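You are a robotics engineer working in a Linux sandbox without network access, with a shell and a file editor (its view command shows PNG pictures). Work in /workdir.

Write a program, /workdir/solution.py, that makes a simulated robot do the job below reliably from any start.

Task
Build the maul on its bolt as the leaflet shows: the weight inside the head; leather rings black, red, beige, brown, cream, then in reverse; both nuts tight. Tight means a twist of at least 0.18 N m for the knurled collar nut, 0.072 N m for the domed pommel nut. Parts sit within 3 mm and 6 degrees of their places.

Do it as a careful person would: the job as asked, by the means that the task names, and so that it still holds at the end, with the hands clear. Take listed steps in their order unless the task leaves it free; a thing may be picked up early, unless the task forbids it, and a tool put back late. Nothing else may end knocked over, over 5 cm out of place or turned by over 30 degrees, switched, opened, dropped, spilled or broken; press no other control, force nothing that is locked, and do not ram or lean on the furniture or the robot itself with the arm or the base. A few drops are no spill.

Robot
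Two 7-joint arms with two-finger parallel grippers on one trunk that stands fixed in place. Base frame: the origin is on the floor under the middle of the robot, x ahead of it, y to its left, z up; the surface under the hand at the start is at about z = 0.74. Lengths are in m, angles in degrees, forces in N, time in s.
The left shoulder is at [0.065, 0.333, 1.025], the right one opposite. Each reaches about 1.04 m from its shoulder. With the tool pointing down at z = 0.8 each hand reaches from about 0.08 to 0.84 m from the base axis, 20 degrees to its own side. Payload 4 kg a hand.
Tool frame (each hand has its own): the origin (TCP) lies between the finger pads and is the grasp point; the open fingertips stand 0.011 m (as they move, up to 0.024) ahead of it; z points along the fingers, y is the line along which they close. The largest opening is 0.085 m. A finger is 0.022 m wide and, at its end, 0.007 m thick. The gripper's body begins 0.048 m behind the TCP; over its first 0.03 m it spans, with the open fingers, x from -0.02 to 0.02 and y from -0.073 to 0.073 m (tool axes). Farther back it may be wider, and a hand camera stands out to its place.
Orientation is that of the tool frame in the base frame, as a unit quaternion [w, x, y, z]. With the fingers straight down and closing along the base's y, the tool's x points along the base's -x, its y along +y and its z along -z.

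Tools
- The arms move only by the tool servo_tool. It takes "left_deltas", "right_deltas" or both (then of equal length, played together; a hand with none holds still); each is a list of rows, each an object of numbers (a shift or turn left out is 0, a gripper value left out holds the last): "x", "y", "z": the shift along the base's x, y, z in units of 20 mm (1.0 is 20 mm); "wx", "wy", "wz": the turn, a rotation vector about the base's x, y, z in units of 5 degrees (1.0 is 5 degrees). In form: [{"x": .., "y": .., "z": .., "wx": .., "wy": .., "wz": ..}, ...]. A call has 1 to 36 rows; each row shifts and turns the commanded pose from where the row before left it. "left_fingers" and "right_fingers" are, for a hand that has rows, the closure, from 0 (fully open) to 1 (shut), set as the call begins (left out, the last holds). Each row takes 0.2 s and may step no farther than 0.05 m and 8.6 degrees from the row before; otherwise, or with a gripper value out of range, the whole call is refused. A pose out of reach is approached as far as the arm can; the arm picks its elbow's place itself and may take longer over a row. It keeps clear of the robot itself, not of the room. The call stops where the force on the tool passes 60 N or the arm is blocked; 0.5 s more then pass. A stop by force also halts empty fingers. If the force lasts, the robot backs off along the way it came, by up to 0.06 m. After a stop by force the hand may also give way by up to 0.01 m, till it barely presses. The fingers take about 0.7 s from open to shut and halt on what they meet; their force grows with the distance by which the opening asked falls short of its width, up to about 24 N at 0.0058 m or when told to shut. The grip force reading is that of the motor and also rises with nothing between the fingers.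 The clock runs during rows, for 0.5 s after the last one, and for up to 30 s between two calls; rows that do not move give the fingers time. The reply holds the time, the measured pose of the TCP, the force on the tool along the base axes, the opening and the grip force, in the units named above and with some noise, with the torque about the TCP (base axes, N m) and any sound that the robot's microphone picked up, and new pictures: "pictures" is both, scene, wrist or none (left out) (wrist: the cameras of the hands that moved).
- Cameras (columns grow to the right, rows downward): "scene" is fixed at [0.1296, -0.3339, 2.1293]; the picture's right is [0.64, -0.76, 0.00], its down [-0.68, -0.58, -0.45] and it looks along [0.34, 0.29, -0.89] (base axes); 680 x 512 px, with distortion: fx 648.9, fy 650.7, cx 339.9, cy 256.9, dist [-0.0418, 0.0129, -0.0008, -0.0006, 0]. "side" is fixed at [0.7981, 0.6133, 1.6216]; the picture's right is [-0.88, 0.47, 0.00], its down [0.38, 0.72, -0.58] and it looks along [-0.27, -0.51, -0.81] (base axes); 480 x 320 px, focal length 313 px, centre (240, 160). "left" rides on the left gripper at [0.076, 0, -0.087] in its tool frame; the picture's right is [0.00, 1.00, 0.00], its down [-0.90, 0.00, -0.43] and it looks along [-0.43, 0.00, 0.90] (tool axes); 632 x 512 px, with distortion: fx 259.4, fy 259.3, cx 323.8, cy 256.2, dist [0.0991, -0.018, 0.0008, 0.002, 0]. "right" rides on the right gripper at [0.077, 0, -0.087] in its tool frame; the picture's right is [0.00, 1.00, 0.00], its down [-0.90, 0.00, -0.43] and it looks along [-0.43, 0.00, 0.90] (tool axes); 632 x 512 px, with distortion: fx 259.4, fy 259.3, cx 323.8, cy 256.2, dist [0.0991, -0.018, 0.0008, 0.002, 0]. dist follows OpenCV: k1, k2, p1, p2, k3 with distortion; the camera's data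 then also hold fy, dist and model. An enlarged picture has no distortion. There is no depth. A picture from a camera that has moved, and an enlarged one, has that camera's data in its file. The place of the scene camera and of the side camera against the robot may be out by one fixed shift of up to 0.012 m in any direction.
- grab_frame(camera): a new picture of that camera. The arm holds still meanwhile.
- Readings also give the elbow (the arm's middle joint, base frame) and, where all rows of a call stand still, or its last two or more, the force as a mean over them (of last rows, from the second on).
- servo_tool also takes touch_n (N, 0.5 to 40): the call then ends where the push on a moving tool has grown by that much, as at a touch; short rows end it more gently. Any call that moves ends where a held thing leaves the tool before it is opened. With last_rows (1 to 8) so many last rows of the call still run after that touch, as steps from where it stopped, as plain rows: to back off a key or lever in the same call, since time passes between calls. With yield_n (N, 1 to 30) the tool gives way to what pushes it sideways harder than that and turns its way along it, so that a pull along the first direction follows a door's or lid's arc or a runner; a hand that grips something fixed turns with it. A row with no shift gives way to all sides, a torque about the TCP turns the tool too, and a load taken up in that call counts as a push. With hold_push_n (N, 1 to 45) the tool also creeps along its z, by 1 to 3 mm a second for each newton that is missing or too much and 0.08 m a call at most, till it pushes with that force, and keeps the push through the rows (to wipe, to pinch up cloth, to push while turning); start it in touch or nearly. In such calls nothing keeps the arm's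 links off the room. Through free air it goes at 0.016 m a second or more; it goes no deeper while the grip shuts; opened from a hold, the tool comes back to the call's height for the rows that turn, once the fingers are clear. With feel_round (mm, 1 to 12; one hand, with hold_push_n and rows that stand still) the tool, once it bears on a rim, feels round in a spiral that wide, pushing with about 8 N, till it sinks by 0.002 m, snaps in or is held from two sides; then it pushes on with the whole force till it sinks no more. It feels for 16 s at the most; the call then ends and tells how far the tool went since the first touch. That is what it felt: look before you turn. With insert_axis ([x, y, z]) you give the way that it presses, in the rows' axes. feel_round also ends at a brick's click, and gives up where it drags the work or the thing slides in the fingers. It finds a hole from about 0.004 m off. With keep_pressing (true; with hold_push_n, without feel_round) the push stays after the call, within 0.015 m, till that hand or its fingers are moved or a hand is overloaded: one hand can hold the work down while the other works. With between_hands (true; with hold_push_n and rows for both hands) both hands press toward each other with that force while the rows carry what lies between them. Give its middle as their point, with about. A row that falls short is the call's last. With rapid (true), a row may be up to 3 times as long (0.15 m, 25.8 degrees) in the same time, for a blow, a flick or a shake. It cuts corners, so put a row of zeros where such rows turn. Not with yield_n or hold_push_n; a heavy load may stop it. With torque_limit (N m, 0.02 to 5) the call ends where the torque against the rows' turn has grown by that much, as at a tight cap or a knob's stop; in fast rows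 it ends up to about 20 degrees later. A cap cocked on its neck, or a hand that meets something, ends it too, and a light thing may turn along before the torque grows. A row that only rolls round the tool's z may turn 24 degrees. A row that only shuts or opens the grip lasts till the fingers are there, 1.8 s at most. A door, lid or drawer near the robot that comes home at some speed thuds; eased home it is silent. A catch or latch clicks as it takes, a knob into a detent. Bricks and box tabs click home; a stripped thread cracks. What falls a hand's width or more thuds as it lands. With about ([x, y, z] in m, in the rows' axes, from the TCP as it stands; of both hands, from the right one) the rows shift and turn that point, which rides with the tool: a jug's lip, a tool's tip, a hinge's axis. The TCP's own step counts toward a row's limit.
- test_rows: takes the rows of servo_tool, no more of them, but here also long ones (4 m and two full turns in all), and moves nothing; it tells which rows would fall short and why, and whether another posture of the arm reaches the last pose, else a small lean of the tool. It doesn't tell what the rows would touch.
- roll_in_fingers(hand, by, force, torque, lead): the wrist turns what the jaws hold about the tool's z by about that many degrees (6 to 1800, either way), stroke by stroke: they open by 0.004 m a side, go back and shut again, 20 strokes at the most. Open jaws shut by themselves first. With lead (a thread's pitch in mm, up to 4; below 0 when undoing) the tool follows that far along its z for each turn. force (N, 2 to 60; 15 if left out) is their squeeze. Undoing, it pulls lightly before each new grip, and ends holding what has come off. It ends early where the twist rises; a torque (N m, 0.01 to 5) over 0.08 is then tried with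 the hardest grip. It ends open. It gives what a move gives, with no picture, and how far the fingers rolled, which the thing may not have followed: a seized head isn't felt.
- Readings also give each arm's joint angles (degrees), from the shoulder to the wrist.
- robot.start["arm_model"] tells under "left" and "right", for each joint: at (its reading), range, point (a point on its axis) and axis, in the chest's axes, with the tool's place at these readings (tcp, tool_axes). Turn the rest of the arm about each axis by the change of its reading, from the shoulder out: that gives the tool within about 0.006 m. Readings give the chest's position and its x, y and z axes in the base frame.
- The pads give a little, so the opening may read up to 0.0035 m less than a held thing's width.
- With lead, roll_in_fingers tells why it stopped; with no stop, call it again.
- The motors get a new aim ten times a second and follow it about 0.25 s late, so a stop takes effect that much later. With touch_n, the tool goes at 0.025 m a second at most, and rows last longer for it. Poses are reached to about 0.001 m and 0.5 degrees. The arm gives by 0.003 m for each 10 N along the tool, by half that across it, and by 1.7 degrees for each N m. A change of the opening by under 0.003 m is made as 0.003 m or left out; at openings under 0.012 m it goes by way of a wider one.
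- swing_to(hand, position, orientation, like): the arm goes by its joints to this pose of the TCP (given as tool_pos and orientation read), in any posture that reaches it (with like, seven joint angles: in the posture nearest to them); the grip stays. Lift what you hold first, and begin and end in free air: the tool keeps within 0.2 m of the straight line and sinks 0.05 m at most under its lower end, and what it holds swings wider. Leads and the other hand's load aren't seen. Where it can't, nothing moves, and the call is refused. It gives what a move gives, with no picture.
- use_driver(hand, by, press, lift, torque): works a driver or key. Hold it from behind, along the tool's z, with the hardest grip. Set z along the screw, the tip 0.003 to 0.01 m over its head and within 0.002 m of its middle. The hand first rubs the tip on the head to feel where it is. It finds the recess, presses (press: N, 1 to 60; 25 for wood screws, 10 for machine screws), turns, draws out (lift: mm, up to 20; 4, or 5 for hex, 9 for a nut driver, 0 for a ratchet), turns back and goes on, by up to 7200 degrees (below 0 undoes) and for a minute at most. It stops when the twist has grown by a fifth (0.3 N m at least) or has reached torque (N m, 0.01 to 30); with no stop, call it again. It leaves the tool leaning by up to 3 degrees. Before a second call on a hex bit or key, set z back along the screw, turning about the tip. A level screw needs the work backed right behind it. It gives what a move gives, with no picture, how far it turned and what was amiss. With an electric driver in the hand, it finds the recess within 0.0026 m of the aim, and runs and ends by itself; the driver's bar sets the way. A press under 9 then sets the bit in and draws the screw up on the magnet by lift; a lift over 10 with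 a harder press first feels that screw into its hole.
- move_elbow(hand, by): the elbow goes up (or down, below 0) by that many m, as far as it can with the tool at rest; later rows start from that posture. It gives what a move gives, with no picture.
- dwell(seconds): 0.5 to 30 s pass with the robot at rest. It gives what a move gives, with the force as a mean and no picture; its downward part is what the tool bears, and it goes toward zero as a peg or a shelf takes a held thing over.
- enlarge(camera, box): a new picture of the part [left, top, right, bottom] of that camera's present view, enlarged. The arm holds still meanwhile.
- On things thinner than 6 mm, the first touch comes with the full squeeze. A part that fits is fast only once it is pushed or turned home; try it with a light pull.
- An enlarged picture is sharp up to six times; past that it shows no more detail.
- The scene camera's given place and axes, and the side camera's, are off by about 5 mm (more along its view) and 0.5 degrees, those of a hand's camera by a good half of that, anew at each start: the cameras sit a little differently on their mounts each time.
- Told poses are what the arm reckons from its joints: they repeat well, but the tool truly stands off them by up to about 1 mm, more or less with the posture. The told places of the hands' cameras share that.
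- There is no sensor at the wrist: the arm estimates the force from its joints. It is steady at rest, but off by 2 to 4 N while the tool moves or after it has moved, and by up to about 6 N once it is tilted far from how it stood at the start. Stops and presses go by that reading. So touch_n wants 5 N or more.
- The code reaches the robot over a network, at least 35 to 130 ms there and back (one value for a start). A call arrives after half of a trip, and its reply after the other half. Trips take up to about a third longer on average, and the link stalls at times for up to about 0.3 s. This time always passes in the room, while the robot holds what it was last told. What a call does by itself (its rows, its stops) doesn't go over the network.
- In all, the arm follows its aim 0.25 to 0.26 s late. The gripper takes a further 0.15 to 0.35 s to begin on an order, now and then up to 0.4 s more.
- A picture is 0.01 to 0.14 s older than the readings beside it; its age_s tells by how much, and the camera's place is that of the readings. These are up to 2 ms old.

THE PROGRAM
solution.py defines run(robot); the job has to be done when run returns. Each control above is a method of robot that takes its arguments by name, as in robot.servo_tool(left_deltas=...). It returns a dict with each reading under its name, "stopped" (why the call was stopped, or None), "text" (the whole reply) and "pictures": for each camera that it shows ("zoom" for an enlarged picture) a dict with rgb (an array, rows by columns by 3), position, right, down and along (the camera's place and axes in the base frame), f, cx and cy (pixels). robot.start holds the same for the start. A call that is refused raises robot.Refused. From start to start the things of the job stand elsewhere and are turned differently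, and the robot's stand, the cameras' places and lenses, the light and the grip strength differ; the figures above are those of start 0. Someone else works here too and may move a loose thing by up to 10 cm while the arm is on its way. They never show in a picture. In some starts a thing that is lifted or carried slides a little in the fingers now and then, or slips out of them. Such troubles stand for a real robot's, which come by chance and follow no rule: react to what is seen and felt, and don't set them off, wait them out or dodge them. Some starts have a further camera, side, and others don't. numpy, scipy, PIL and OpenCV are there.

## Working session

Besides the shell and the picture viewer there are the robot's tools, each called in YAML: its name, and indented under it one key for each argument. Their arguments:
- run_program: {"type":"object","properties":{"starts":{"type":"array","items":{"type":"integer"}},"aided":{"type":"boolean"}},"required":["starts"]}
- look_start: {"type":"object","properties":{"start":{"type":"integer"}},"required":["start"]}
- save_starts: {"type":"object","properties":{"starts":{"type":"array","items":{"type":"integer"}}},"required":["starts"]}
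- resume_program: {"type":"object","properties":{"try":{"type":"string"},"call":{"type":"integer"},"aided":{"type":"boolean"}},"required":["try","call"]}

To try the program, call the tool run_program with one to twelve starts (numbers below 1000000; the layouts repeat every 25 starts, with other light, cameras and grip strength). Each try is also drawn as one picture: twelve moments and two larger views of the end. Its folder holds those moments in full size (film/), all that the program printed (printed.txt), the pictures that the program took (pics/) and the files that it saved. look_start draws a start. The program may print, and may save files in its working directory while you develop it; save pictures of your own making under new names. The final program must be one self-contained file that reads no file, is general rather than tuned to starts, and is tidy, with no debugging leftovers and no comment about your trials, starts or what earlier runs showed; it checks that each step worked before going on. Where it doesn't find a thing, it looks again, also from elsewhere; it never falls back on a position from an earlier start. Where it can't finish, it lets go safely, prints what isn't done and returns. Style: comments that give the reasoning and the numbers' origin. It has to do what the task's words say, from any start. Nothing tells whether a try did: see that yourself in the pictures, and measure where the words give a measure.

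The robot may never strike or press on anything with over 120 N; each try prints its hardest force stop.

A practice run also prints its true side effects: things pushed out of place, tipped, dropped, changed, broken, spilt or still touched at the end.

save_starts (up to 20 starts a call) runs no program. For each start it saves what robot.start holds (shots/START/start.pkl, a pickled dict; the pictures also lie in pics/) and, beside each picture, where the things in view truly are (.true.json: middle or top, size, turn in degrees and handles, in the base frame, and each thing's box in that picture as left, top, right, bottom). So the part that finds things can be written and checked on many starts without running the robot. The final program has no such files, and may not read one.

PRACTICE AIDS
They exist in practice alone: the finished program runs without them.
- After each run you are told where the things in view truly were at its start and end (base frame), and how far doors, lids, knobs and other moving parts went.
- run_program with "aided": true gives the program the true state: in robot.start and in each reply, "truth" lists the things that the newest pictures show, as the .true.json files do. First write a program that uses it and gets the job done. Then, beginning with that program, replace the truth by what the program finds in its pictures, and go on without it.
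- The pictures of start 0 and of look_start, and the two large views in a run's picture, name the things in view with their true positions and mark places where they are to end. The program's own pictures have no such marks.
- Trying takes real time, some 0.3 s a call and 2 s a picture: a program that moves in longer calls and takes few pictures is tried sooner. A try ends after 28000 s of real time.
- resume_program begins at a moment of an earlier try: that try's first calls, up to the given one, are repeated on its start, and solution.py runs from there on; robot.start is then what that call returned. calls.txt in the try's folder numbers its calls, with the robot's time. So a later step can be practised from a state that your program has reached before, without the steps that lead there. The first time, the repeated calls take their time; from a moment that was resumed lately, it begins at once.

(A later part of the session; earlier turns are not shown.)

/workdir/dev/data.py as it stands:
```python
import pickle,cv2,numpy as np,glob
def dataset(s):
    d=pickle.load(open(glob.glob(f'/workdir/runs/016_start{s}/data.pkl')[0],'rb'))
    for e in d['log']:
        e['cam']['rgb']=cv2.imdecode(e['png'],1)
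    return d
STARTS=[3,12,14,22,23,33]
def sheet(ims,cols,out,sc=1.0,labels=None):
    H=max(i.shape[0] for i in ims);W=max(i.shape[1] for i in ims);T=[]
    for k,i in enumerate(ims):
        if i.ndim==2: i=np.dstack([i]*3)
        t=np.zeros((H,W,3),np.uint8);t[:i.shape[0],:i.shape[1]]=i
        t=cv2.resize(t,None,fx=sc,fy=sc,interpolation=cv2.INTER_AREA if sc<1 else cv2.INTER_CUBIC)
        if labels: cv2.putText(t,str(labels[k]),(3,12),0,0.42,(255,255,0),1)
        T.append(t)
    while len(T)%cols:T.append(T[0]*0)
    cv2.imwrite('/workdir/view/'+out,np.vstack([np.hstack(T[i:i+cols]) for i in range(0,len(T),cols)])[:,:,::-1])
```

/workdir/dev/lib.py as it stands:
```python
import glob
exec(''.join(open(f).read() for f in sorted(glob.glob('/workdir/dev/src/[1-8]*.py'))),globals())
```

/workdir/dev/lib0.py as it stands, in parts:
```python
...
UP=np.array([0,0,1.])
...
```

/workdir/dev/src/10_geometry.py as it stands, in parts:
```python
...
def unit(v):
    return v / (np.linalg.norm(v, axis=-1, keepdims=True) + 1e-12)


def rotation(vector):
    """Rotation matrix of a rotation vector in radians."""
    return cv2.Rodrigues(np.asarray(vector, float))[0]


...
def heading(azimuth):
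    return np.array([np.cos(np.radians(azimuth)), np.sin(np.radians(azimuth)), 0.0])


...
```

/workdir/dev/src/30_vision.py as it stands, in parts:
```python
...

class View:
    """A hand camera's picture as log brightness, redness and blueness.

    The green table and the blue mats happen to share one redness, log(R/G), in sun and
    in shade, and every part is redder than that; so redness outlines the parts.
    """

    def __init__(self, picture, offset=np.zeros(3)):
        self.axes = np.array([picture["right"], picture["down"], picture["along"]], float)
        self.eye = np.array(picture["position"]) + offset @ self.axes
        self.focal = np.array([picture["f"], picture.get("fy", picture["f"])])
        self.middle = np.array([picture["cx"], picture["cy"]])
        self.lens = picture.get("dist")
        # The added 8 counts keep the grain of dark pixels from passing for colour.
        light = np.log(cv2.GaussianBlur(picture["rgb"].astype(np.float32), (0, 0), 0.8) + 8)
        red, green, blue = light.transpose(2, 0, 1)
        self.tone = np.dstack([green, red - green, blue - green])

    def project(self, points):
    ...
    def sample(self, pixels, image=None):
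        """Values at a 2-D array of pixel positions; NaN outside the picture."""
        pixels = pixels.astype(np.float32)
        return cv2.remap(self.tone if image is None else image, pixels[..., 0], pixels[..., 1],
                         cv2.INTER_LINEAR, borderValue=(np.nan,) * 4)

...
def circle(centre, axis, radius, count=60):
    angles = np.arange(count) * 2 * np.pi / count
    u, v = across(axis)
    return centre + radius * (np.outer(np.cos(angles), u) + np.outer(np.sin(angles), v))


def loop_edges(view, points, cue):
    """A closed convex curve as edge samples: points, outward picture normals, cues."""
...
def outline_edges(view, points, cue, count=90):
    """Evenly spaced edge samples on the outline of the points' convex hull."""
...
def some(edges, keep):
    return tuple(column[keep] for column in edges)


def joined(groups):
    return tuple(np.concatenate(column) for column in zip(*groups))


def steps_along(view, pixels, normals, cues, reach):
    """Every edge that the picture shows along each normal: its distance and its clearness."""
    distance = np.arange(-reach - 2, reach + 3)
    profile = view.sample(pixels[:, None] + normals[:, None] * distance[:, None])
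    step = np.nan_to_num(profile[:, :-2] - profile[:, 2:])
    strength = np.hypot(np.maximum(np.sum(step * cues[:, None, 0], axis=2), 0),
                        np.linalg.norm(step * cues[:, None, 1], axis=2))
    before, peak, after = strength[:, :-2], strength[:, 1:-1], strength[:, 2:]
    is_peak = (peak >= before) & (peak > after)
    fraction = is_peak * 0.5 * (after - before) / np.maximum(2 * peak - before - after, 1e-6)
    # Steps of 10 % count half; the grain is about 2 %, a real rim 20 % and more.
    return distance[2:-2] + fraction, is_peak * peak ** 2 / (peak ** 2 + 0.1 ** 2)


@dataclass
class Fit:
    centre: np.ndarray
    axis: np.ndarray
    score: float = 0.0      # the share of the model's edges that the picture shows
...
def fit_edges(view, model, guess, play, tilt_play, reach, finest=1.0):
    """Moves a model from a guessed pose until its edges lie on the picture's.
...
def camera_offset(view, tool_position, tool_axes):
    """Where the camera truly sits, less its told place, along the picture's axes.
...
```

View /workdir/view/m.png

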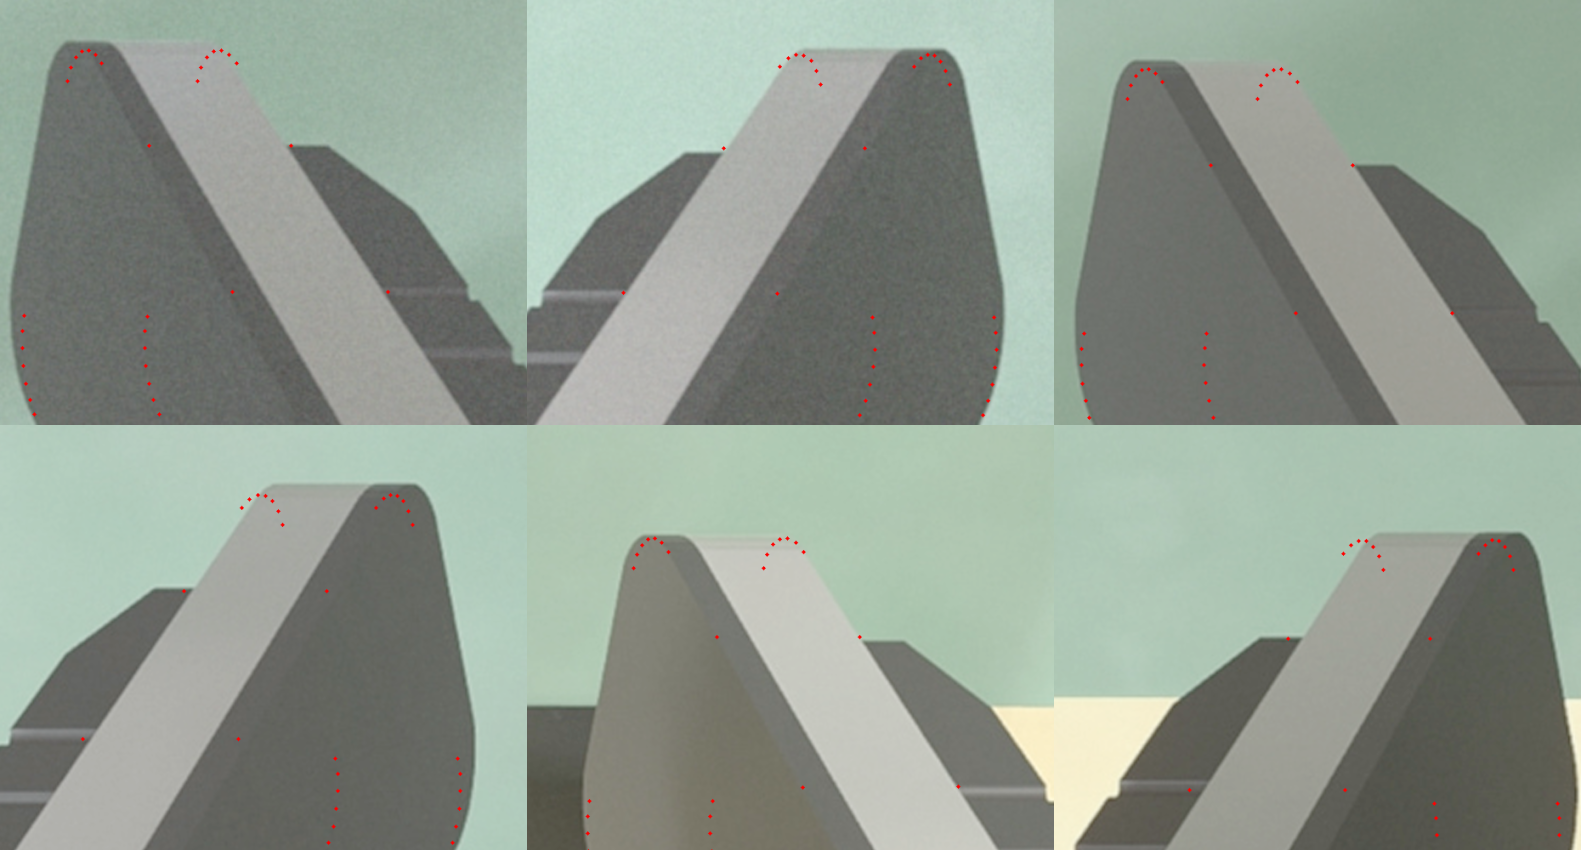

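```bash
cd /workdir/dev; cat > src/20_parts.py <<'EOF'


# --------------------------------------------------------------------------- the parts

@dataclass(frozen=True)
class Kind:
    """One sort of part, a body of revolution. Sizes were measured in enlarged pictures."""
    name: str
    diameter: float
    height: float
    hole: float
    bevel: float            # chamfer of the outer rims
    funnel: float           # chamfer of the hole
    mirror: bool = False    # a polished side shows the table's colour, not its own

    @property
    def radius(self):
        return self.diameter / 2


def kind(name, *millimetres, **more):
    return Kind(name, *(size * MM for size in millimetres), **more)


PLATE = kind("brass plate", 48, 6, 16.3, 0.5, 1.2)
WEIGHT = kind("steel weight", 30, 52, 16.5, 1.0, 1.2, mirror=True)
HEAD = kind("nylon head", 52, 52, 30.7, 0.5, 1.6)
COLLAR = kind("collar nut", 32, 12, 16.5, 1.0, 1.2)
BLACK = kind("black ring", 28, 10, 10.4, 0.5, 1.2)
RED = kind("red ring", 29, 10, 10.4, 0.5, 1.2)
BEIGE = kind("beige ring", 31, 10, 10.4, 0.5, 1.2)
BROWN = kind("brown ring", 33, 10, 10.4, 0.5, 1.2)
CREAM = kind("cream ring", 34, 10, 10.4, 0.5, 1.2)
WASHER = kind("butt washer", 30, 5, 10.5, 0.5, 1.2, mirror=True)
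EOF
cat >> data.py <<'EOF'
def kind_of(name):
    import lib
    for k,v in dict(plate='PLATE',weight='WEIGHT',nylon='HEAD',collar='COLLAR',black='BLACK',red='RED',beige='BEIGE',brown='BROWN',cream='CREAM',washer='WASHER',pommel='POMMEL').items():
        if k in name.split(): return getattr(lib,v)
def padview(d,h):
    es=[e for e in d['log'] if e['hand']==h and e['tag']=='pad']; c=dict(es[0]['cam']); f=620.; cx,cy=316.,150.
    u,v=np.meshgrid(np.arange(632,dtype=np.float32),np.arange(400,dtype=np.float32)); im=np.zeros((400,632,3),np.uint8)
    for e in es:
        k=e['cam']; a=cv2.remap(cv2.GaussianBlur(k['rgb'],(0,0),0.6),(u-cx)/f*k['f']+k['cx'],(v-cy)/f*k['f']+k['cy'],cv2.INTER_LINEAR,borderMode=cv2.BORDER_REPLICATE)
        m=(u>cx) if k['cx']<100 else (u<=cx); im[m]=a[m]
    c.update(rgb=im,f=f,cx=cx,cy=cy); return c,es[0]['pose']
EOF
cat > t8.py <<'EOF'
from lib import *
from data import *
import collections
np.set_printoptions(precision=2,suppress=True,linewidth=150)
prof=collections.defaultdict(list); rr=np.arange(3,28,0.05)*MM
for s in STARTS:
    d=dataset(s)
    for h in('left','right'):
        c,pose=padview(d,h); off,sc=camera_offset(View(c),*pose); E=[]
        for e in d['log']:
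            if e['hand']==h and e['tag']=='z2' and e['truth'].get('tilt',0)<2:
                k=kind_of(e['truth']['name']); v=View(e['cam'],off); P=np.array(e['truth']['centre'])
                def model(c,a):
                    if k is WEIGHT: return loop_edges(v,circle(c+a*k.height/2,a,k.radius-k.bevel),REDDER)
                    return outline_edges(v,np.vstack([circle(c+a*z,a,r) for s_ in(1,-1) for r,z in((k.radius,s_*(k.height/2-k.bevel)),(k.radius-k.bevel,s_*k.height/2))]),REDDER_OR_SHADED if k.mirror else REDDER)
                f=fit_edges(v,model,Fit(P,UP),6*MM,0.1,4*MM)
                if k not in(WEIGHT,HEAD,WASHER): E.append(np.r_[v.axes@(f.centre-P)*1000,f.score])
                X=np.stack([circle(f.centre+UP*k.height/2,UP,r,90) for r in rr],1); t=v.sample(v.project(X))
                g=np.linalg.norm(t[:,4:]-t[:,:-4],axis=2); prof[k.name].append(np.nanmedian(g,0))
                prof[k.name+' dz'].append((f.centre-P)[2]*1000)
        E=np.array(E); print(s,h,'off',off*1000,round(sc,2),'resid',np.median(E,0),E.std(0))
from scipy.signal import find_peaks
for n,p in prof.items():
    if n.endswith('dz'): continue
    m=np.nanmean(p,0); i=find_peaks(m,prominence=0.015)[0]; print(n,len(p),'dz',np.round(np.median(prof[n+' dz']),2),[(round(float(rr[j+2]*1000),2),round(float(m[j]),2)) for j in i])
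EOF
python3 t8.py 2>&1 | grep -v -i warn
```

```text
3 left off [1.2  0.74 2.2 ] 0.57 resid [-0.66 -0.32 -0.16  0.91] [0.27 0.47 1.51 0.04]
3 right off [ 1.47  1.3  -1.71] 0.55 resid [-0.48 -0.45 -1.39  0.92] [0.3  0.42 2.18 0.15]
12 left off [ 2.15 -1.85 -0.36] 0.58 resid [ 0.13  0.49 -0.31  0.94] [0.31 0.47 1.39 0.06]
12 right off [ 1.25  0.75 -1.1 ] 0.59 resid [-0.64 -0.42 -1.24  0.86] [0.33 0.16 1.81 0.16]
14 left off [-2.   -1.8  -3.21] 0.3 resid [-2.37 -1.77 -7.63  0.93] [0.44 0.34 1.41 0.04]
14 right off [-1.13  1.53 -3.16] 0.48 resid [ 0.08 -0.22 -1.94  0.94] [0.4  0.25 2.76 0.17]
22 left off [ 3.59 -0.08  4.74] 0.56 resid [ 0.83 -0.63  0.12  0.91] [0.17 0.29 1.43 0.14]
22 right off [ 1.38 -0.97  5.55] 0.54 resid [ 0.08 -0.08 -1.37  0.86] [0.17 0.56 3.75 0.17]
23 left off [-0.91 -1.88 -1.86] 0.42 resid [ 0.24 -0.6  -0.48  0.93] [0.24 0.39 0.99 0.06]
23 right off [ 2.98  2.21 -3.71] 0.49 resid [ 0.08 -0.24 -1.17  0.93] [0.22 0.37 1.55 0.04]
33 left off [1.87 1.79 1.23] 0.54 resid [-0.35  0.7   0.73  0.9 ] [0.26 0.48 2.9  0.16]
33 right off [-0.51  2.17 -2.97] 0.6 resid [ 0.05 -0.16 -1.3   0.95] [0.31 0.24 0.9  0.07]
brass plate 12 dz 0.13 [(8.25, 0.26), (9.15, 0.51), (23.35, 0.38), (23.75, 0.36)]
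nylon head 4 dz 0.26 [(13.7, 0.04), (15.2, 0.3), (16.9, 0.09), (25.3, 0.07), (25.8, 0.33)]
red ring 8 dz 2.0 [(5.1, 0.33), (6.25, 0.28), (13.9, 0.18), (14.4, 0.48)]
brown ring 10 dz -0.79 [(5.25, 0.25), (6.35, 0.23), (15.9, 0.13), (16.4, 0.37)]
cream ring 12 dz 1.2 [(5.15, 0.36), (6.3, 0.07), (16.85, 0.26)]
black ring 10 dz -3.01 [(5.2, 0.11), (6.4, 0.2), (13.6, 0.13), (14.05, 0.3)]
collar nut 5 dz 1.77 [(8.2, 0.36), (9.05, 0.51), (15.3, 0.42), (15.8, 0.32)]
beige ring 12 dz 1.41 [(5.2, 0.37), (6.3, 0.12), (15.35, 0.25)]
butt washer 6 dz -2.83 [(5.4, 0.12), (6.4, 0.16), (14.5, 0.1), (14.9, 0.2)]
steel weight 4 dz 8.3 [(5.4, 0.05), (7.7, 0.26), (8.7, 0.4), (13.55, 0.29), (14.05, 0.16)]
```

```bash
cd /workdir/dev; python3 - <<'EOF'
import re
s=open('src/30_vision.py').read()
s=s.replace('''        # The added 8 counts keep the grain of dark pixels from passing for colour.
        light = np.log(cv2.GaussianBlur(picture["rgb"].astype(np.float32), (0, 0), 0.8) + 8)
        red, green, blue = light.transpose(2, 0, 1)
        self.tone = np.dstack([green, red - green, blue - green])
''','''        self.rgb = cv2.GaussianBlur(picture["rgb"].astype(np.float32), (0, 0), 0.8)
''')
s=s.replace('''class View:
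    """A hand camera's picture as log brightness, redness and blueness.

    The green table and the blue mats happen to share one redness, log(R/G), in sun and
    in shade, and every part is redder than that; so redness outlines the parts.
    """
''','''def tone(rgb):
    """Colours as log brightness, redness log(R/G) and blueness log(B/G).

    The green table and the blue mats happen to share one redness, in light and in shade,
    and every part is redder than that; so redness outlines the parts. The added 8 counts
    keep the grain of dark pixels from passing for colour.
    """
    red, green, blue = np.moveaxis(np.log(rgb + 8), -1, 0)
    return np.stack([green, red - green, blue - green], axis=-1)


class View:
    """A hand camera's picture with the camera's place, corrected by its measured offset."""
''')
s=s.replace('self.tone if image is None','self.rgb if image is None')
a=s.index('    distance = np.arange(-reach - 2'); b=s.index('@dataclass\nclass Fit')
s=s[:a]+'''    distance = np.arange(-reach - 2, reach + 3)
    profile = view.sample(pixels[:, None] + normals[:, None] * distance[:, None])
    # Edges are placed by plain counts: in logarithms the blur would shift them to the dark side.
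    slope = np.nan_to_num(np.linalg.norm(profile[:, :-2] - profile[:, 2:], axis=2))
    before, peak, after = slope[:, :-2], slope[:, 1:-1], slope[:, 2:]
    is_peak = (peak >= before) & (peak > after)
    fraction = is_peak * 0.5 * (after - before) / np.maximum(2 * peak - before - after, 1e-6)
    tones = tone(profile)
    step = np.nan_to_num(tones[:, :-4] - tones[:, 4:])
    strength = np.hypot(np.maximum(np.sum(step * cues[:, None, 0], axis=2), 0),
                        np.linalg.norm(step * cues[:, None, 1], axis=2))
    # A step of 12 % counts half; the grain is about 3 %, a real rim 25 % and more.
    return distance[2:-2] + fraction, is_peak * strength ** 2 / (strength ** 2 + 0.12 ** 2)


'''+s[b:]
open('src/30_vision.py','w').write(s)
t=open('t8.py').read()
t=t.replace("g=np.linalg.norm(t[:,4:]-t[:,:-4],axis=2)","g=np.linalg.norm(t[:,4:]-t[:,:-4],axis=2)/150").replace("[2]*1000)\n","[2]*1000 if sc>0.48 else np.nan)\n").replace("np.round(np.median(prof[n+' dz']),2)","np.round(np.nanmedian(prof[n+' dz']),2),np.round(np.nanstd(prof[n+' dz']),2)")
open('t8.py','w').write(t)
EOF
python3 t8.py 2>&1 | grep -v -i warn
```

```text
3 left off [1.19 0.88 1.8 ] 0.57 resid [-0.64 -0.09  0.04  0.92] [0.28 0.35 0.85 0.03]
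3 right off [ 1.44  1.36 -2.14] 0.61 resid [-0.55 -0.14 -0.41  0.95] [0.31 0.49 2.9  0.15]
12 left off [ 2.12 -1.73 -0.68] 0.58 resid [ 0.09  0.64 -0.19  0.96] [0.31 0.37 1.07 0.04]
12 right off [ 1.23  0.85 -1.45] 0.6 resid [-0.69 -0.07 -0.18  0.92] [0.31 0.13 3.23 0.22]
14 left off [-1.95 -1.75 -3.12] 0.33 resid [-2.3  -1.59 -7.    0.95] [0.45 0.35 0.96 0.06]
14 right off [-1.16  1.56 -3.56] 0.42 resid [ 0.06  0.1  -0.63  0.96] [0.39 0.24 2.87 0.13]
22 left off [ 3.56 -0.03  4.43] 0.56 resid [ 0.81 -0.58  0.12  0.94] [0.21 0.29 3.59 0.2 ]
22 right off [ 1.36 -0.94  5.19] 0.52 resid [ 0.05  0.16 -0.53  0.92] [0.16 0.5  2.97 0.16]
23 left off [-0.94 -1.82 -2.22] 0.38 resid [ 0.22 -0.43  0.03  0.95] [0.24 0.44 1.   0.04]
23 right off [ 2.97  2.24 -4.09] 0.46 resid [ 0.08  0.   -0.38  0.96] [0.22 0.22 1.27 0.03]
33 left off [1.83 1.81 0.85] 0.59 resid [-0.4   0.75  0.94  0.93] [0.3  0.42 2.3  0.14]
33 right off [-0.54  2.19 -3.34] 0.64 resid [ 0.02  0.14 -0.11  0.97] [0.32 0.12 1.02 0.06]
brass plate 12 dz -0.1 0.45 [(8.0, 0.15), (9.25, 0.69), (23.4, 0.6), (23.9, 0.26)]
nylon head 4 dz -0.41 0.55 [(13.95, 0.04), (15.25, 0.55), (16.95, 0.24), (25.35, 0.17), (25.9, 0.61)]
red ring 8 dz 2.44 0.33 [(5.25, 0.23), (6.3, 0.22), (13.9, 0.15), (14.45, 0.31)]
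brown ring 10 dz -0.15 0.43 [(5.25, 0.15), (6.35, 0.22), (15.9, 0.14), (16.45, 0.34)]
cream ring 12 dz 0.16 0.27 [(5.25, 0.61), (6.35, 0.16), (16.9, 0.54)]
black ring 10 dz -6.52 3.17 [(5.15, 0.06), (6.35, 0.12), (13.4, 0.08), (13.95, 0.25)]
collar nut 5 dz 1.51 0.44 [(8.15, 0.25), (9.15, 0.73), (15.3, 0.67), (15.9, 0.26)]
beige ring 12 dz 0.38 0.21 [(5.3, 0.49), (6.35, 0.23), (14.85, 0.11), (15.45, 0.37)]
butt washer 6 dz -6.31 1.71 [(5.45, 0.21), (6.6, 0.48), (14.9, 0.51)]
steel weight 4 dz 8.6 0.53 [(7.7, 0.24), (8.7, 0.7), (13.5, 0.56), (14.0, 0.22)]
```

```bash
cd /workdir/dev; cat > t8.py <<'EOF'
from lib import *
from data import *
import collections
np.set_printoptions(precision=2,suppress=True,linewidth=150)
prof=collections.defaultdict(list); rr=np.arange(3,28,0.025)*MM
for s in STARTS:
    d=dataset(s)
    for h in('left','right'):
        c,pose=padview(d,h); off,sc=camera_offset(View(c),*pose); E=[]
        if sc<0.35: continue
        for e in d['log']:
            if e['hand']==h and e['tag']=='z2' and e['truth'].get('tilt',0)<2:
                k=kind_of(e['truth']['name']); v=View(e['cam'],off); P=np.array(e['truth']['centre'])
                model=lambda c,a: joined([loop_edges(v,circle(c+a*k.height/2,a,r),ANY_EDGE) for r in(k.radius-k.bevel,k.hole/2+k.funnel)])
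                f=fit_edges(v,model,Fit(P,UP),[3*MM,3*MM,0.01*MM],0.1,1.5*MM,2)
                X=np.stack([circle(f.centre+UP*k.height/2,UP,r,90) for r in rr],1); t=v.sample(v.project(X))
                g=np.linalg.norm(t[:,8:]-t[:,:-8],axis=2)/150; prof[k.name].append(np.nanmedian(g,0))
from scipy.signal import find_peaks
for n,p in prof.items():
    m=np.nanmean(p,0); i=find_peaks(m,prominence=0.015)[0]; print(n,len(p),[(round(float(rr[j+4]*1000),2),round(float(m[j]),2)) for j in i])
print({t['name']:t['size'] for t in d['T']})
EOF
python3 t8.py 2>&1 | grep -v -i warn
python3 -c "
from data import *
ims=[]
for s,n in((3,'black'),(12,'butt'),(22,'steel'),(22,'knurl'),(12,'nylon'),(33,'red')):
    d=dataset(s); e=[e for e in d['log'] if e['tag']=='z2' and e['truth']['name'].startswith(n)][0]; ims.append(e['cam']['rgb'][46:466,106:526] if n=='nylon' else cv2.resize(e['cam']['rgb'][106:406,166:466],(420,420),interpolation=cv2.INTER_CUBIC))
sheet(ims,3,'m.png',1.1)
"
```

```text
brass plate 10 [(8.0, 0.15), (9.22, 0.67), (23.37, 0.56), (23.87, 0.25)]
nylon head 3 [(13.92, 0.05), (15.27, 0.48), (16.87, 0.22), (25.82, 0.5)]
red ring 7 [(5.3, 0.22), (6.37, 0.22), (14.1, 0.15), (14.62, 0.3)]
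brown ring 9 [(5.27, 0.14), (6.35, 0.22), (15.87, 0.14), (16.4, 0.34)]
cream ring 11 [(5.3, 0.51), (6.35, 0.15), (16.95, 0.44)]
black ring 9 [(5.15, 0.06), (6.35, 0.19), (13.42, 0.16), (13.9, 0.32)]
collar nut 4 [(8.17, 0.25), (9.2, 0.68), (15.37, 0.62), (16.0, 0.26)]
beige ring 12 [(5.32, 0.45), (6.35, 0.22), (14.9, 0.1), (15.47, 0.34)]
butt washer 6 [(4.52, 0.04), (5.27, 0.24), (6.35, 0.64), (14.45, 0.63)]
steel weight 3 [(8.15, 0.26), (9.22, 0.68), (14.32, 0.53), (14.87, 0.21)]
{'brass head plate': [0.048, 0.048, 0.006], 'nylon head': [0.052, 0.052, 0.052], 'steel weight': [0.03, 0.03, 0.052], 'black leather ring': [0.028, 0.028, 0.01], 'red leather ring': [0.029, 0.029, 0.01], 'beige leather ring': [0.031, 0.031, 0.01], 'brown leather ring': [0.033, 0.033, 0.01], 'cream leather ring': [0.034, 0.034, 0.01], 'butt washer': [0.03, 0.03, 0.005], 'knurled collar nut': [0.032, 0.032, 0.012]}
```

View /workdir/view/m.png

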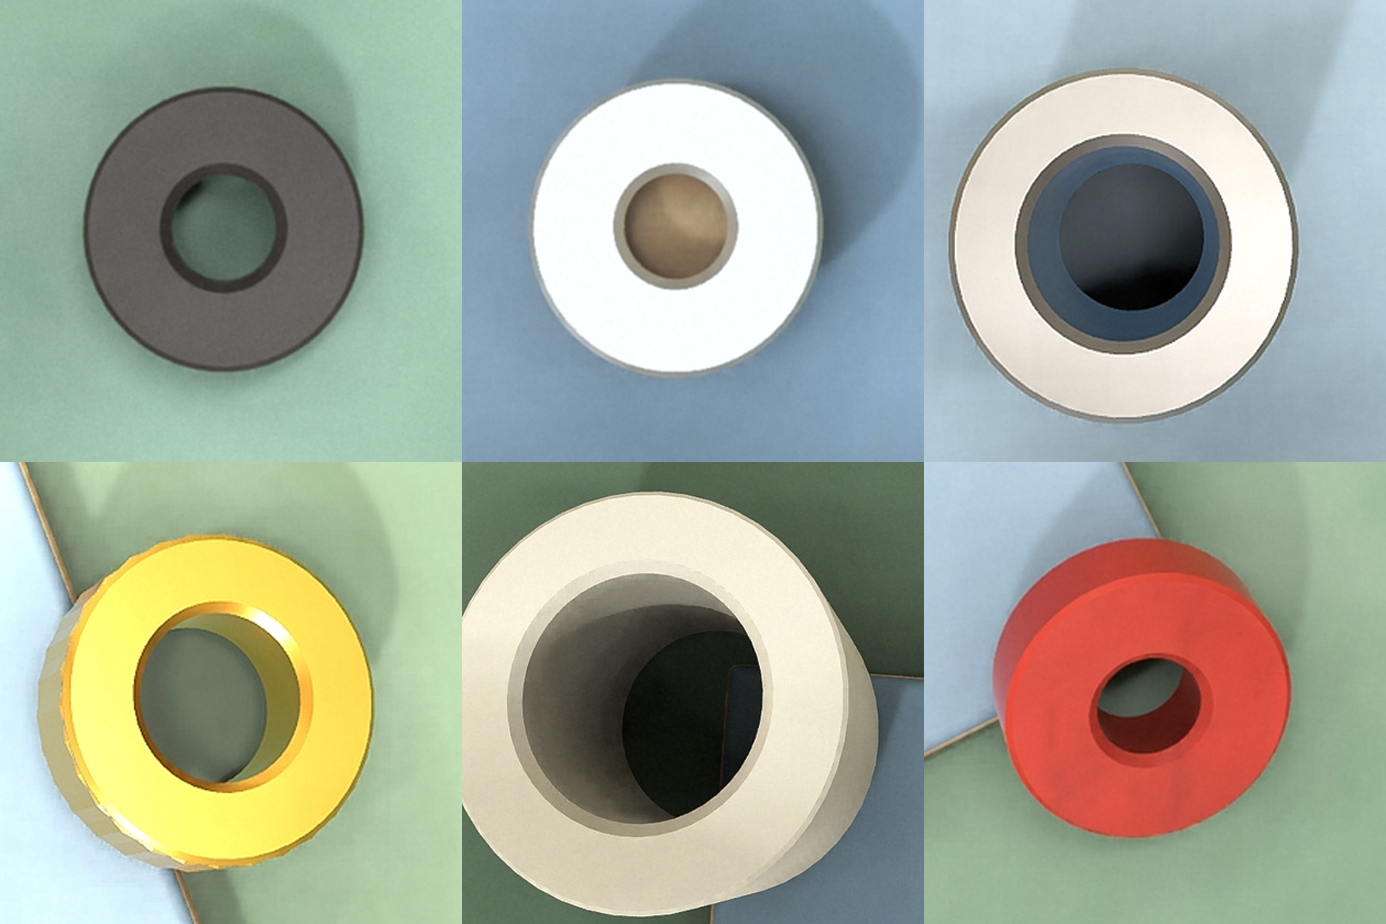

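```bash
cd /workdir/dev; cat > src/20_parts.py <<'EOF'


# --------------------------------------------------------------------------- the parts

BEVEL = 0.58 * MM       # the chamfer on every outer rim


@dataclass(frozen=True)
class Kind:
    """One sort of part, a body of revolution. Sizes were measured in enlarged pictures."""
    name: str
    diameter: float
    height: float
    hole: float
    funnel: float           # chamfer of the hole
    dome: float             # height of a domed top
    mirror: bool = False    # a polished side shows the table's colour, not its own

    @property
    def radius(self):
        return self.diameter / 2

    def rims(self):
        """(radius, height above the middle) of the circles that span the outer shape."""
        r, h = self.radius, self.height / 2
        lower = [(r - BEVEL, -h), (r, BEVEL - h)]
        if not self.dome:
            return lower + [(r, h - BEVEL), (r - BEVEL, h)]
        return lower + [(r * np.cos(a), h - self.dome * (1 - np.sin(a))) for a in np.linspace(0, 1.5, 10)]

    def low_point(self, tilt):
        """How far the lowest point lies under the middle at that tilt."""
        return max(r * np.sin(np.radians(tilt)) - z * np.cos(np.radians(tilt)) for r, z in self.rims())


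def kind(name, *millimetres, **more):
    return Kind(name, *(size * MM for size in millimetres), **more)


PLATE = kind("brass plate", 48, 6, 16.4, 1, 0)
WEIGHT = kind("steel weight", 30, 52, 16.4, 1, 0, mirror=True)
HEAD = kind("nylon head", 52, 52, 30.7, 1.5, 0)
COLLAR = kind("collar nut", 32, 12, 16.4, 1, 0)
BLACK = kind("black ring", 28, 10, 10.7, 1, 0)
RED = kind("red ring", 29.4, 10, 10.7, 1, 0)
BEIGE = kind("beige ring", 31, 10, 10.7, 1, 0)
BROWN = kind("brown ring", 32.9, 10, 10.7, 1, 0)
CREAM = kind("cream ring", 34, 10, 10.7, 1, 0)
WASHER = kind("butt washer", 30, 5, 10.7, 1, 0, mirror=True)
POMMEL = kind("pommel nut", 30, 18, 10.7, 1, 10)
EOF
cat > src/35_partfit.py <<'EOF'


def part_edges(view, kind, outline_cue, faces=True):
    """The model of a part for fit_edges: its outline, and the rims of a face that shows."""
    def model(centre, axis):
        body = np.vstack([circle(centre + z * axis, axis, r) for r, z in kind.rims()])
        groups = [outline_edges(view, body, outline_cue)]
        to_eye = unit(view.eye - centre)
        side = np.sign(axis @ to_eye)
        out, half, bore = side * axis, kind.height / 2, kind.hole / 2
        face_shows = unit(view.eye - centre - half * out) @ out > 0.15
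        if faces and face_shows and not (kind.dome and side > 0):
            for r, z in ((kind.radius - BEVEL, half), (bore + kind.funnel, half), (bore, half - kind.funnel)):
                groups.append(loop_edges(view, circle(centre + z * out, axis, r, 45), ANY_EDGE))
            if not kind.dome:
                # The far end of the bore, as much of it as is seen through the near end.
                far = circle(centre - (half - kind.funnel) * out, axis, bore, 45)
                sight = view.eye - far
                through = far + sight * (2 * (half - kind.funnel) / (sight @ out))[:, None]
                seen = np.linalg.norm(through - centre - (half - kind.funnel) * out, axis=1) < bore - 0.4 * MM
                groups.append(some(loop_edges(view, far, ANY_EDGE), seen))
        return joined(groups)
    return model


def table_cue(kind):
    return REDDER_OR_SHADED if kind.mirror else REDDER


def fit_loose_part(view, kind, spot):
    """The pose of a part that shows at `spot`, however it lies: flat, propped or on its side."""
    ray = unit(spot - view.eye)
    tilts = [(0, 1), (22, 6), (50, 6), (90, 12)] + ([(130, 6), (175, 1)] if kind.dome else [])
    outline, whole = (part_edges(view, kind, table_cue(kind), faces) for faces in (False, True))
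    rough = []
    for tilt, count in tilts:
        for azimuth in np.arange(count) * (180 if tilt == 90 and not kind.dome else 360) / count:
            axis = rotation(np.radians(tilt) * heading(azimuth)) @ UP
            z = (MAT if tilt == 0 else TABLE + 2 * MM) + kind.low_point(tilt)
            guess = Fit(view.eye + ray * (z - view.eye[2]) / ray[2], axis)
            rough.append(fit_edges(view, outline, guess, [0.01, 0.01, 0.004], 10, 4 * MM, 3))
    best = rough[:1] + sorted(rough[1:], key=lambda fit: -fit.score)[:6]
    fine = [fit_edges(view, whole, fit, [0.002, 0.002, 0.004], 6, 1 * MM) for fit in best]
    fit = max(fine, key=lambda fit: fit.score)
    if not kind.dome and fit.axis[2] < 0:
        fit.axis = -fit.axis        # both ends are alike
    return fit
EOF
cat > t9.py <<'EOF'
from lib import *
from data import *
import collections,time,sys
np.set_printoptions(precision=1,suppress=True,linewidth=150)
rng=np.random.default_rng(0); R=collections.defaultdict(list); t0=time.time()
for s in map(int,sys.argv[1:]):
    d=dataset(s)
    for h in('left','right'):
        c,pose=padview(d,h); off,sc=camera_offset(View(c),*pose)
        if sc<0.35: off=np.array([0.35,-0.15,3.9])*MM
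        es=[e for e in d['log'] if e['hand']==h and e['tag'] in('z1','z2')]
        for e1,e2 in zip(es[::2],es[1::2]):
            k=kind_of(e1['truth']['name']); P=np.array(e1['truth']['centre']); T=e1['truth'].get('tilt',0)
            v=View(e1['cam'],off); f=fit_loose_part(v,k,P+rng.normal(size=3)*[.002,.002,0])
            v=View(e2['cam'],off); g=fit_edges(v,part_edges(v,k,table_cue(k)),f,[.004,.004,.003],3,2.5*MM)
            r=np.r_[(f.centre-P)*1000,f.tilt-T,f.score*100,(g.centre-P)*1000,g.tilt-T,g.score*100]; R[k.name].append(r)
            if abs(r[3])>3 or abs(r[8])>2 or abs(r[7])>1.5 or min(r[4],r[9])<50 or T>2: print(s,k.name,T,r)
for n,r in R.items(): print(n,np.mean(r,0),np.std(r,0))
print(time.time()-t0)
EOF
export OMP_NUM_THREADS=1 OPENBLAS_NUM_THREADS=1; python3 t9.py 3 12 14 22 23 33
```

```text
3 steel weight 90 [ 1.1 -0.  -0.2 -3.2 67.7  1.4  0.2 -1.5 -1.4 43. ]
3 black ring 0 [ 1.7  1.8 -0.9 14.1 63.1  0.4  0.9  0.6 12.  41.3]
3 red ring 28 [ 1.5  1.5  0.4  0.1 78.3  0.3  0.3  0.3  0.1 79.2]
3 butt washer 0 [  4.6   0.3 -10.5  16.6  52.4   0.    0.6  -6.2  14.9  48.3]
12 nylon head 14 [-1.  -0.8  0.9 -0.5 68.9 -0.2 -0.4  0.6 -0.4 71.1]
12 steel weight 90 [-1.3 -0.2 -2.2 -2.5 63.9 -1.2  0.7 -1.2 -0.7 72. ]
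12 black ring 0 [ 1.4  0.   0.6 14.1 63.4  1.3  0.6  1.2 11.8 33.6]
12 brown ring 18 [ 0.5  0.5  0.7  0.6 83.   0.5  0.5  0.8  0.  81.6]
12 red ring 30 [ 0.6  0.6 -0.3  0.1 84.1  0.3  1.2 -0.   0.6 80.2]
12 butt washer 0 [ 2.6 -0.1 -7.2  1.7 51.6 -0.2  1.1 -5.9  1.5 55.5]
14 black ring 0 [ 0.7 -1.1  0.4 21.2 57.9 -0.1 -0.5 -3.  20.9 38.6]
14 black ring 0 [ 1.4 -1.1 -2.1  4.6 68.3  0.8  0.2 -0.   0.8 71.9]
14 butt washer 0 [ 2.4 -1.9 -7.1  1.6 52.4 -0.5  0.  -5.6  1.5 60.5]
22 nylon head 13 [ 1.3 -1.4  1.5 -0.2 64.   1.  -0.6 -0.1 -0.2 70.2]
22 black ring 0 [ 2.  -0.9  1.2 14.4 67.7  1.3 -0.5  1.2 10.7 40.1]
22 collar nut 20 [ 0.6 -1.7  1.2 -0.1 75.4  0.3 -1.   0.6 -0.1 81.8]
22 black ring 0 [-1.  -0.2 -1.   4.6 62.6 -0.5 -0.   0.2  0.6 74. ]
22 red ring 29 [-0.5 -0.3 -0.3 -0.4 84.  -0.3  0.1  0.8 -0.  81.4]
23 black ring 24 [ 0.7 -0.1 -1.8 -6.9 79.2  0.2  0.1 -1.  -1.1 69.4]
23 black ring 0 [ 0.3  0.5 -3.5  3.2 65.4 -0.3 -0.  -0.2  0.9 84.5]
23 brown ring 24 [-1.2  0.7  0.  -0.2 81.1 -0.4  0.1  0.7  0.1 82.8]
33 red ring 30 [ 0.4  2.1 -1.4 -0.5 83.4 -0.2  0.8 -1.2 -0.2 82.1]
33 black ring 25 [-0.7 -0.5 -1.8 -7.3 76.9 -0.9 -0.4 -0.7 -3.5 50.9]
33 butt washer 0 [ 2.1 -0.5 -7.6  2.1 52.7 -0.6 -0.3 -5.9  1.8 57.8]
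brass plate [ 0.9 -0.4 -1.8  1.3 76.5  0.1 -0.1 -0.2  0.6 89.8] [0.9 1.1 0.8 0.5 4.9 0.5 0.5 0.4 0.3 1.5]
nylon head [ 0.1 -0.2  0.8  0.1 66.5  0.1 -0.1  0.1  0.  72. ] [1.1 0.9 0.7 0.3 1.9 0.7 0.4 0.4 0.3 1.2]
steel weight [ 0.3 -0.4 -0.9 -0.8 69.   0.1  0.  -0.8 -0.2 77.8] [ 0.8  1.3  0.8  1.5  3.7  0.8  0.6  0.7  0.6 16.7]
red ring [-0.1  0.2  1.3  0.2 82.   0.   0.2  0.1  0.3 86.1] [0.9 0.9 1.5 0.3 3.  0.5 0.5 0.5 0.2 5. ]
brown ring [-0.3  0.2  1.3  0.2 80.6  0.   0.2  0.4  0.2 85.4] [0.8 0.9 0.8 0.2 2.  0.5 0.5 0.4 0.1 3. ]
cream ring [-0.3  0.1  1.3  0.3 64.7 -0.1  0.   0.3  0.4 68.8] [0.9 0.8 0.9 0.1 3.9 0.5 0.5 0.2 0.3 3.4]
black ring [ 0.6  0.  -0.7  5.3 67.6  0.1  0.1 -0.2  4.5 62.3] [ 0.9  1.1  1.6  8.5  5.8  0.8  0.5  1.1  7.1 19. ]
collar nut [ 0.3 -0.1  0.8  0.3 78.9  0.1 -0.   0.4  0.1 88.5] [0.6 1.4 0.7 0.3 2.5 0.4 0.6 0.3 0.1 3.1]
beige ring [-0.1  0.2  0.6  0.2 75.2 -0.1  0.1  0.3  0.3 79. ] [0.4 0.6 0.2 0.2 2.  0.2 0.5 0.3 0.3 2. ]
butt washer [ 2.4 -0.3 -7.4  4.2 54.  -0.3  0.3 -3.9  3.7 62.6] [ 1.1  0.8  1.5  5.6  2.4  0.2  0.4  2.8  5.  10.8]
43.065980672836304
```

```bash
cd /workdir/dev; cat >> data.py <<'EOF'
def overlay(cam,v,model,f,size=300,sc=1.4):
    X=model(f.centre,f.axis)[0]; uv=v.project(X); c=(uv.max(0)+uv.min(0))/2; half=max(np.ptp(uv,axis=0))*0.7; k=size*sc/2/half
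    M=np.array([[k,0,size*sc/2-k*c[0]],[0,k,size*sc/2-k*c[1]]]); im=cv2.warpAffine(cam['rgb'],M,(int(size*sc),)*2,flags=cv2.INTER_CUBIC)
    for u in uv@M[:,:2].T+M[:,2]: cv2.circle(im,tuple(np.round(u).astype(int)),1,(255,0,255),-1)
    return im
EOF
cat > t10.py <<'EOF'
from lib import *
from data import *
ims=[]
for s,n in((3,'black'),(14,'black'),(3,'butt'),(12,'butt'),(3,'steel'),(33,'black'),(22,'black'),(12,'steel')):
    d=dataset(s)
    e=[e for e in d['log'] if e['tag']=='z1' and e['truth']['name'].startswith(n)][-1 if s in(33,) else 0]
    c,pose=padview(d,e['hand']); off,sc=camera_offset(View(c),*pose); k=kind_of(e['truth']['name']); v=View(e['cam'],off)
    f=fit_loose_part(v,k,np.array(e['truth']['centre'])); ims.append(overlay(e['cam'],v,part_edges(v,k,REDDER),f,270))
sheet(ims,4,'m.png')
EOF
python3 t10.py
```

```text
(no output)
```

View /workdir/view/m.png

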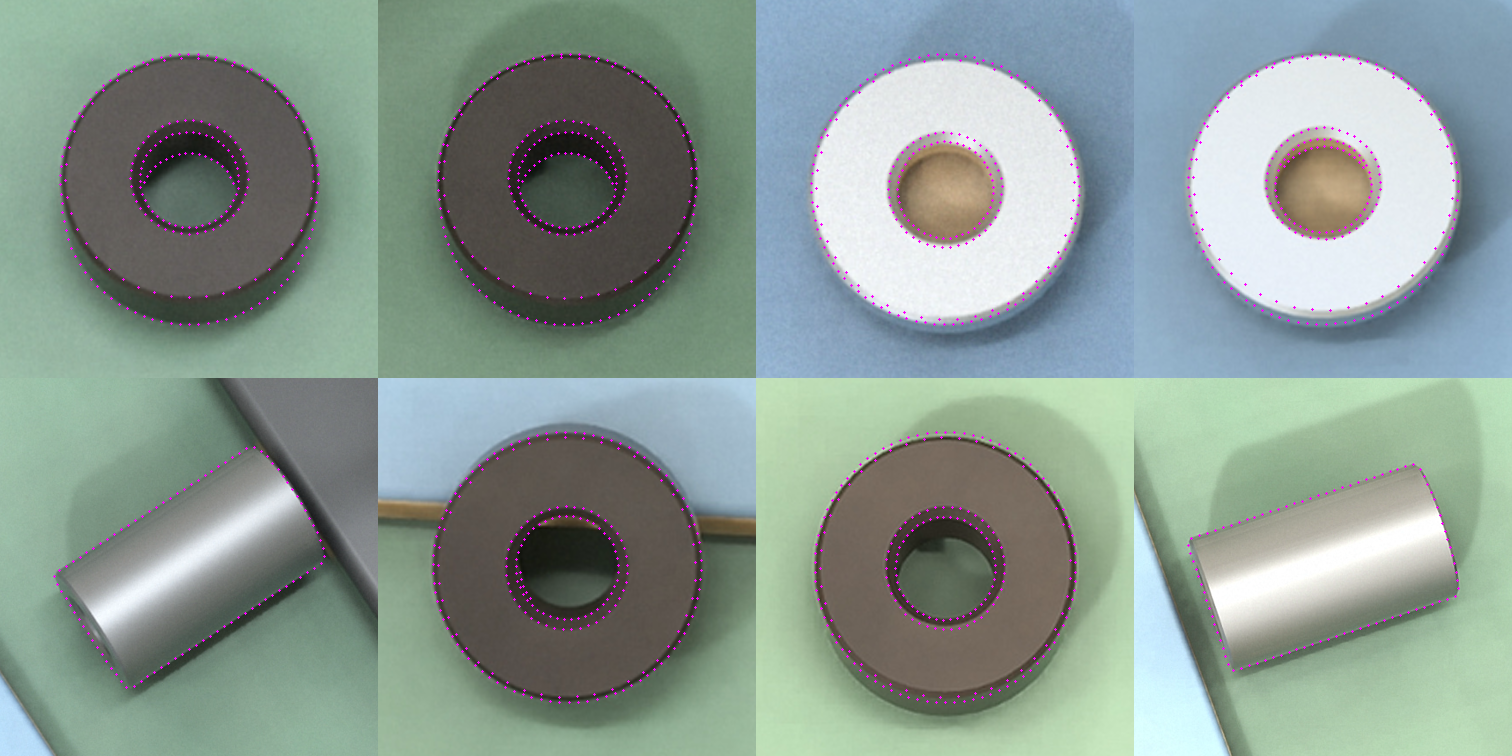

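```bash
cd /workdir/dev; python3 - <<'EOF'
s=open('src/35_partfit.py').read()
a=s.index('def fit_loose_part')
s=s[:a]+'''def best_fit(view, model, guesses, play, tilt_play, reach):
    return max((fit_edges(view, model, guess, play, tilt_play, reach) for guess in guesses),
               key=lambda fit: fit.score)


def along_ray(view, point, z):
    """The point at height z that the camera sees in line with the given one."""
    return view.eye + (point - view.eye) * (z - view.eye[2]) / (point[2] - view.eye[2])


def fit_loose_part(view, kind, spot, tilted_like=None):
    """The pose of a part that shows at `spot`, however it lies: flat, propped or on its side.

    With tilted_like, an axis known from an earlier picture, only that tilt is tried.
    """
    model = part_edges(view, kind, table_cue(kind))
    axes = [UP] if tilted_like is None else [UP, tilted_like]
    if tilted_like is None:
        for tilt, count in [(22, 6), (50, 6), (90, 12)] + [(130, 6), (175, 1)] * bool(kind.dome):
            circuit = 180 if tilt == 90 and not kind.dome else 360
            axes += [rotation(np.radians(tilt) * heading(a)) @ UP for a in np.arange(count) * circuit / count]
    rough = []
    for axis in axes:
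        guess = Fit(spot, axis)
        guess.centre = along_ray(view, spot, MAT - 2 * MM + kind.low_point(guess.tilt))
        rough.append(fit_edges(view, model, guess, [0.01, 0.01, 0.004], 10 if rough else 0.3, 4 * MM, 2.5))

    def on_each_floor(fit, floors):
        return [Fit(along_ray(view, fit.centre, z + kind.low_point(fit.tilt)), fit.axis) for z in floors]

    play = [0.003, 0.003, 0.002]
    flat = best_fit(view, model, on_each_floor(rough[0], (TABLE, MAT, MAT + 8 * MM)), play, 0.3, 0.7 * MM)
    likely = sorted(rough[1:], key=lambda fit: -fit.score)[:4]
    free = best_fit(view, model, [g for fit in likely for g in on_each_floor(fit, (TABLE, MAT))], play, 5, 0.7 * MM)
    if not kind.dome and free.axis[2] < 0:
        free.axis = -free.axis      # both ends are alike
    # Two more freedoms always fit a little better; and nothing here props a part by under 5 degrees.
    return free if free.tilt > 5 and free.score > flat.score + 0.02 else Fit(flat.centre, UP, flat.score)
'''
s=s.replace('def part_edges(view, kind, outline_cue, faces=True)','def part_edges(view, kind, outline_cue)').replace('if faces and face_shows','if face_shows')
open('src/35_partfit.py','w').write(s)
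s=open('src/20_parts.py').read()
s=s.replace('28, 10, 10.7, 1, 0)','28, 10, 10.7, 1, 0, mirror=True)')
open('src/20_parts.py','w').write(s)
s=open('t9.py').read()
s=s.replace("g=fit_edges(v,part_edges(v,k,table_cue(k)),f,[.004,.004,.003],3,2.5*MM)","g=fit_loose_part(v,k,f.centre,f.axis)").replace(" or T>2:"," or (T>2 and k in(BLACK,WEIGHT)):")
open('t9.py','w').write(s)
EOF
export OMP_NUM_THREADS=1 OPENBLAS_NUM_THREADS=1; python3 t9.py 3 12 14 22 23 33
```

```text
3 steel weight 90 [ 0.9  0.2  0.8 -3.5 66.2  2.  -2.2  9.4 -5.7 41.4]
12 steel weight 90 [-1.8 -0.  -0.6 -1.1 64.2 -1.2  0.8 -1.1 -0.2 71.7]
14 butt washer 0 [ 0.3 -1.2  0.1  0.  57.4 -0.5  0.  -6.   0.  60.5]
23 black ring 24 [ 0.6  0.3 -2.  -8.1 82.2  0.3  0.2 -0.1  0.  82.7]
33 black ring 25 [-0.6 -0.3 -1.4 -5.3 80.3 -0.8 -0.4  0.3  0.  73.2]
brass plate [ 0.5 -0.4 -0.4  0.  78.2  0.1 -0.1 -0.2  0.  90. ] [1.  1.1 0.5 0.  4.5 0.5 0.5 0.4 0.  1.5]
nylon head [ 0.2 -0.2  0.5 -0.1 65.8  0.1 -0.1  0.1 -0.1 71.8] [1.1 0.9 0.5 0.2 2.3 0.7 0.4 0.4 0.2 1. ]
steel weight [ 0.1 -0.3 -0.2 -0.8 68.4  0.2 -0.4  1.1 -1.  77.2] [ 0.9  1.3  0.5  1.3  3.4  1.   1.   3.8  2.1 17.1]
red ring [ 0.1  0.1  0.1  0.  83.4  0.   0.2  0.   0.1 86.4] [0.8 0.9 0.5 0.2 3.2 0.5 0.5 0.4 0.2 5.4]
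brown ring [-0.1  0.2  0.5 -0.1 80.6  0.   0.2  0.3  0.  85.6] [0.8 0.9 0.4 0.2 2.3 0.4 0.5 0.4 0.  2.9]
cream ring [-0.1  0.1  0.4  0.  65.5 -0.1  0.   0.1  0.  68.9] [0.8 0.9 0.1 0.  3.2 0.5 0.5 0.2 0.  3.4]
black ring [ 0.   0.1 -0.3 -1.1 79.9 -0.1  0.1  0.   0.  81.7] [0.9 1.  0.7 2.6 3.1 0.6 0.5 0.3 0.  4.5]
collar nut [ 0.3 -0.2  0.6  0.  78.2  0.1 -0.   0.4 -0.  88.4] [0.7 1.4 0.4 0.  1.7 0.4 0.6 0.3 0.  3.4]
beige ring [ 0.   0.2  0.3  0.  75.2 -0.1  0.1  0.2  0.  78.8] [0.4 0.6 0.1 0.  2.1 0.2 0.5 0.2 0.  1.8]
butt washer [ 0.1 -0.   0.1  0.  58.9 -0.3  0.3 -0.7  0.  72.4] [0.5 0.7 0.2 0.  4.8 0.2 0.4 2.4 0.  8.8]
82.38335514068604
```

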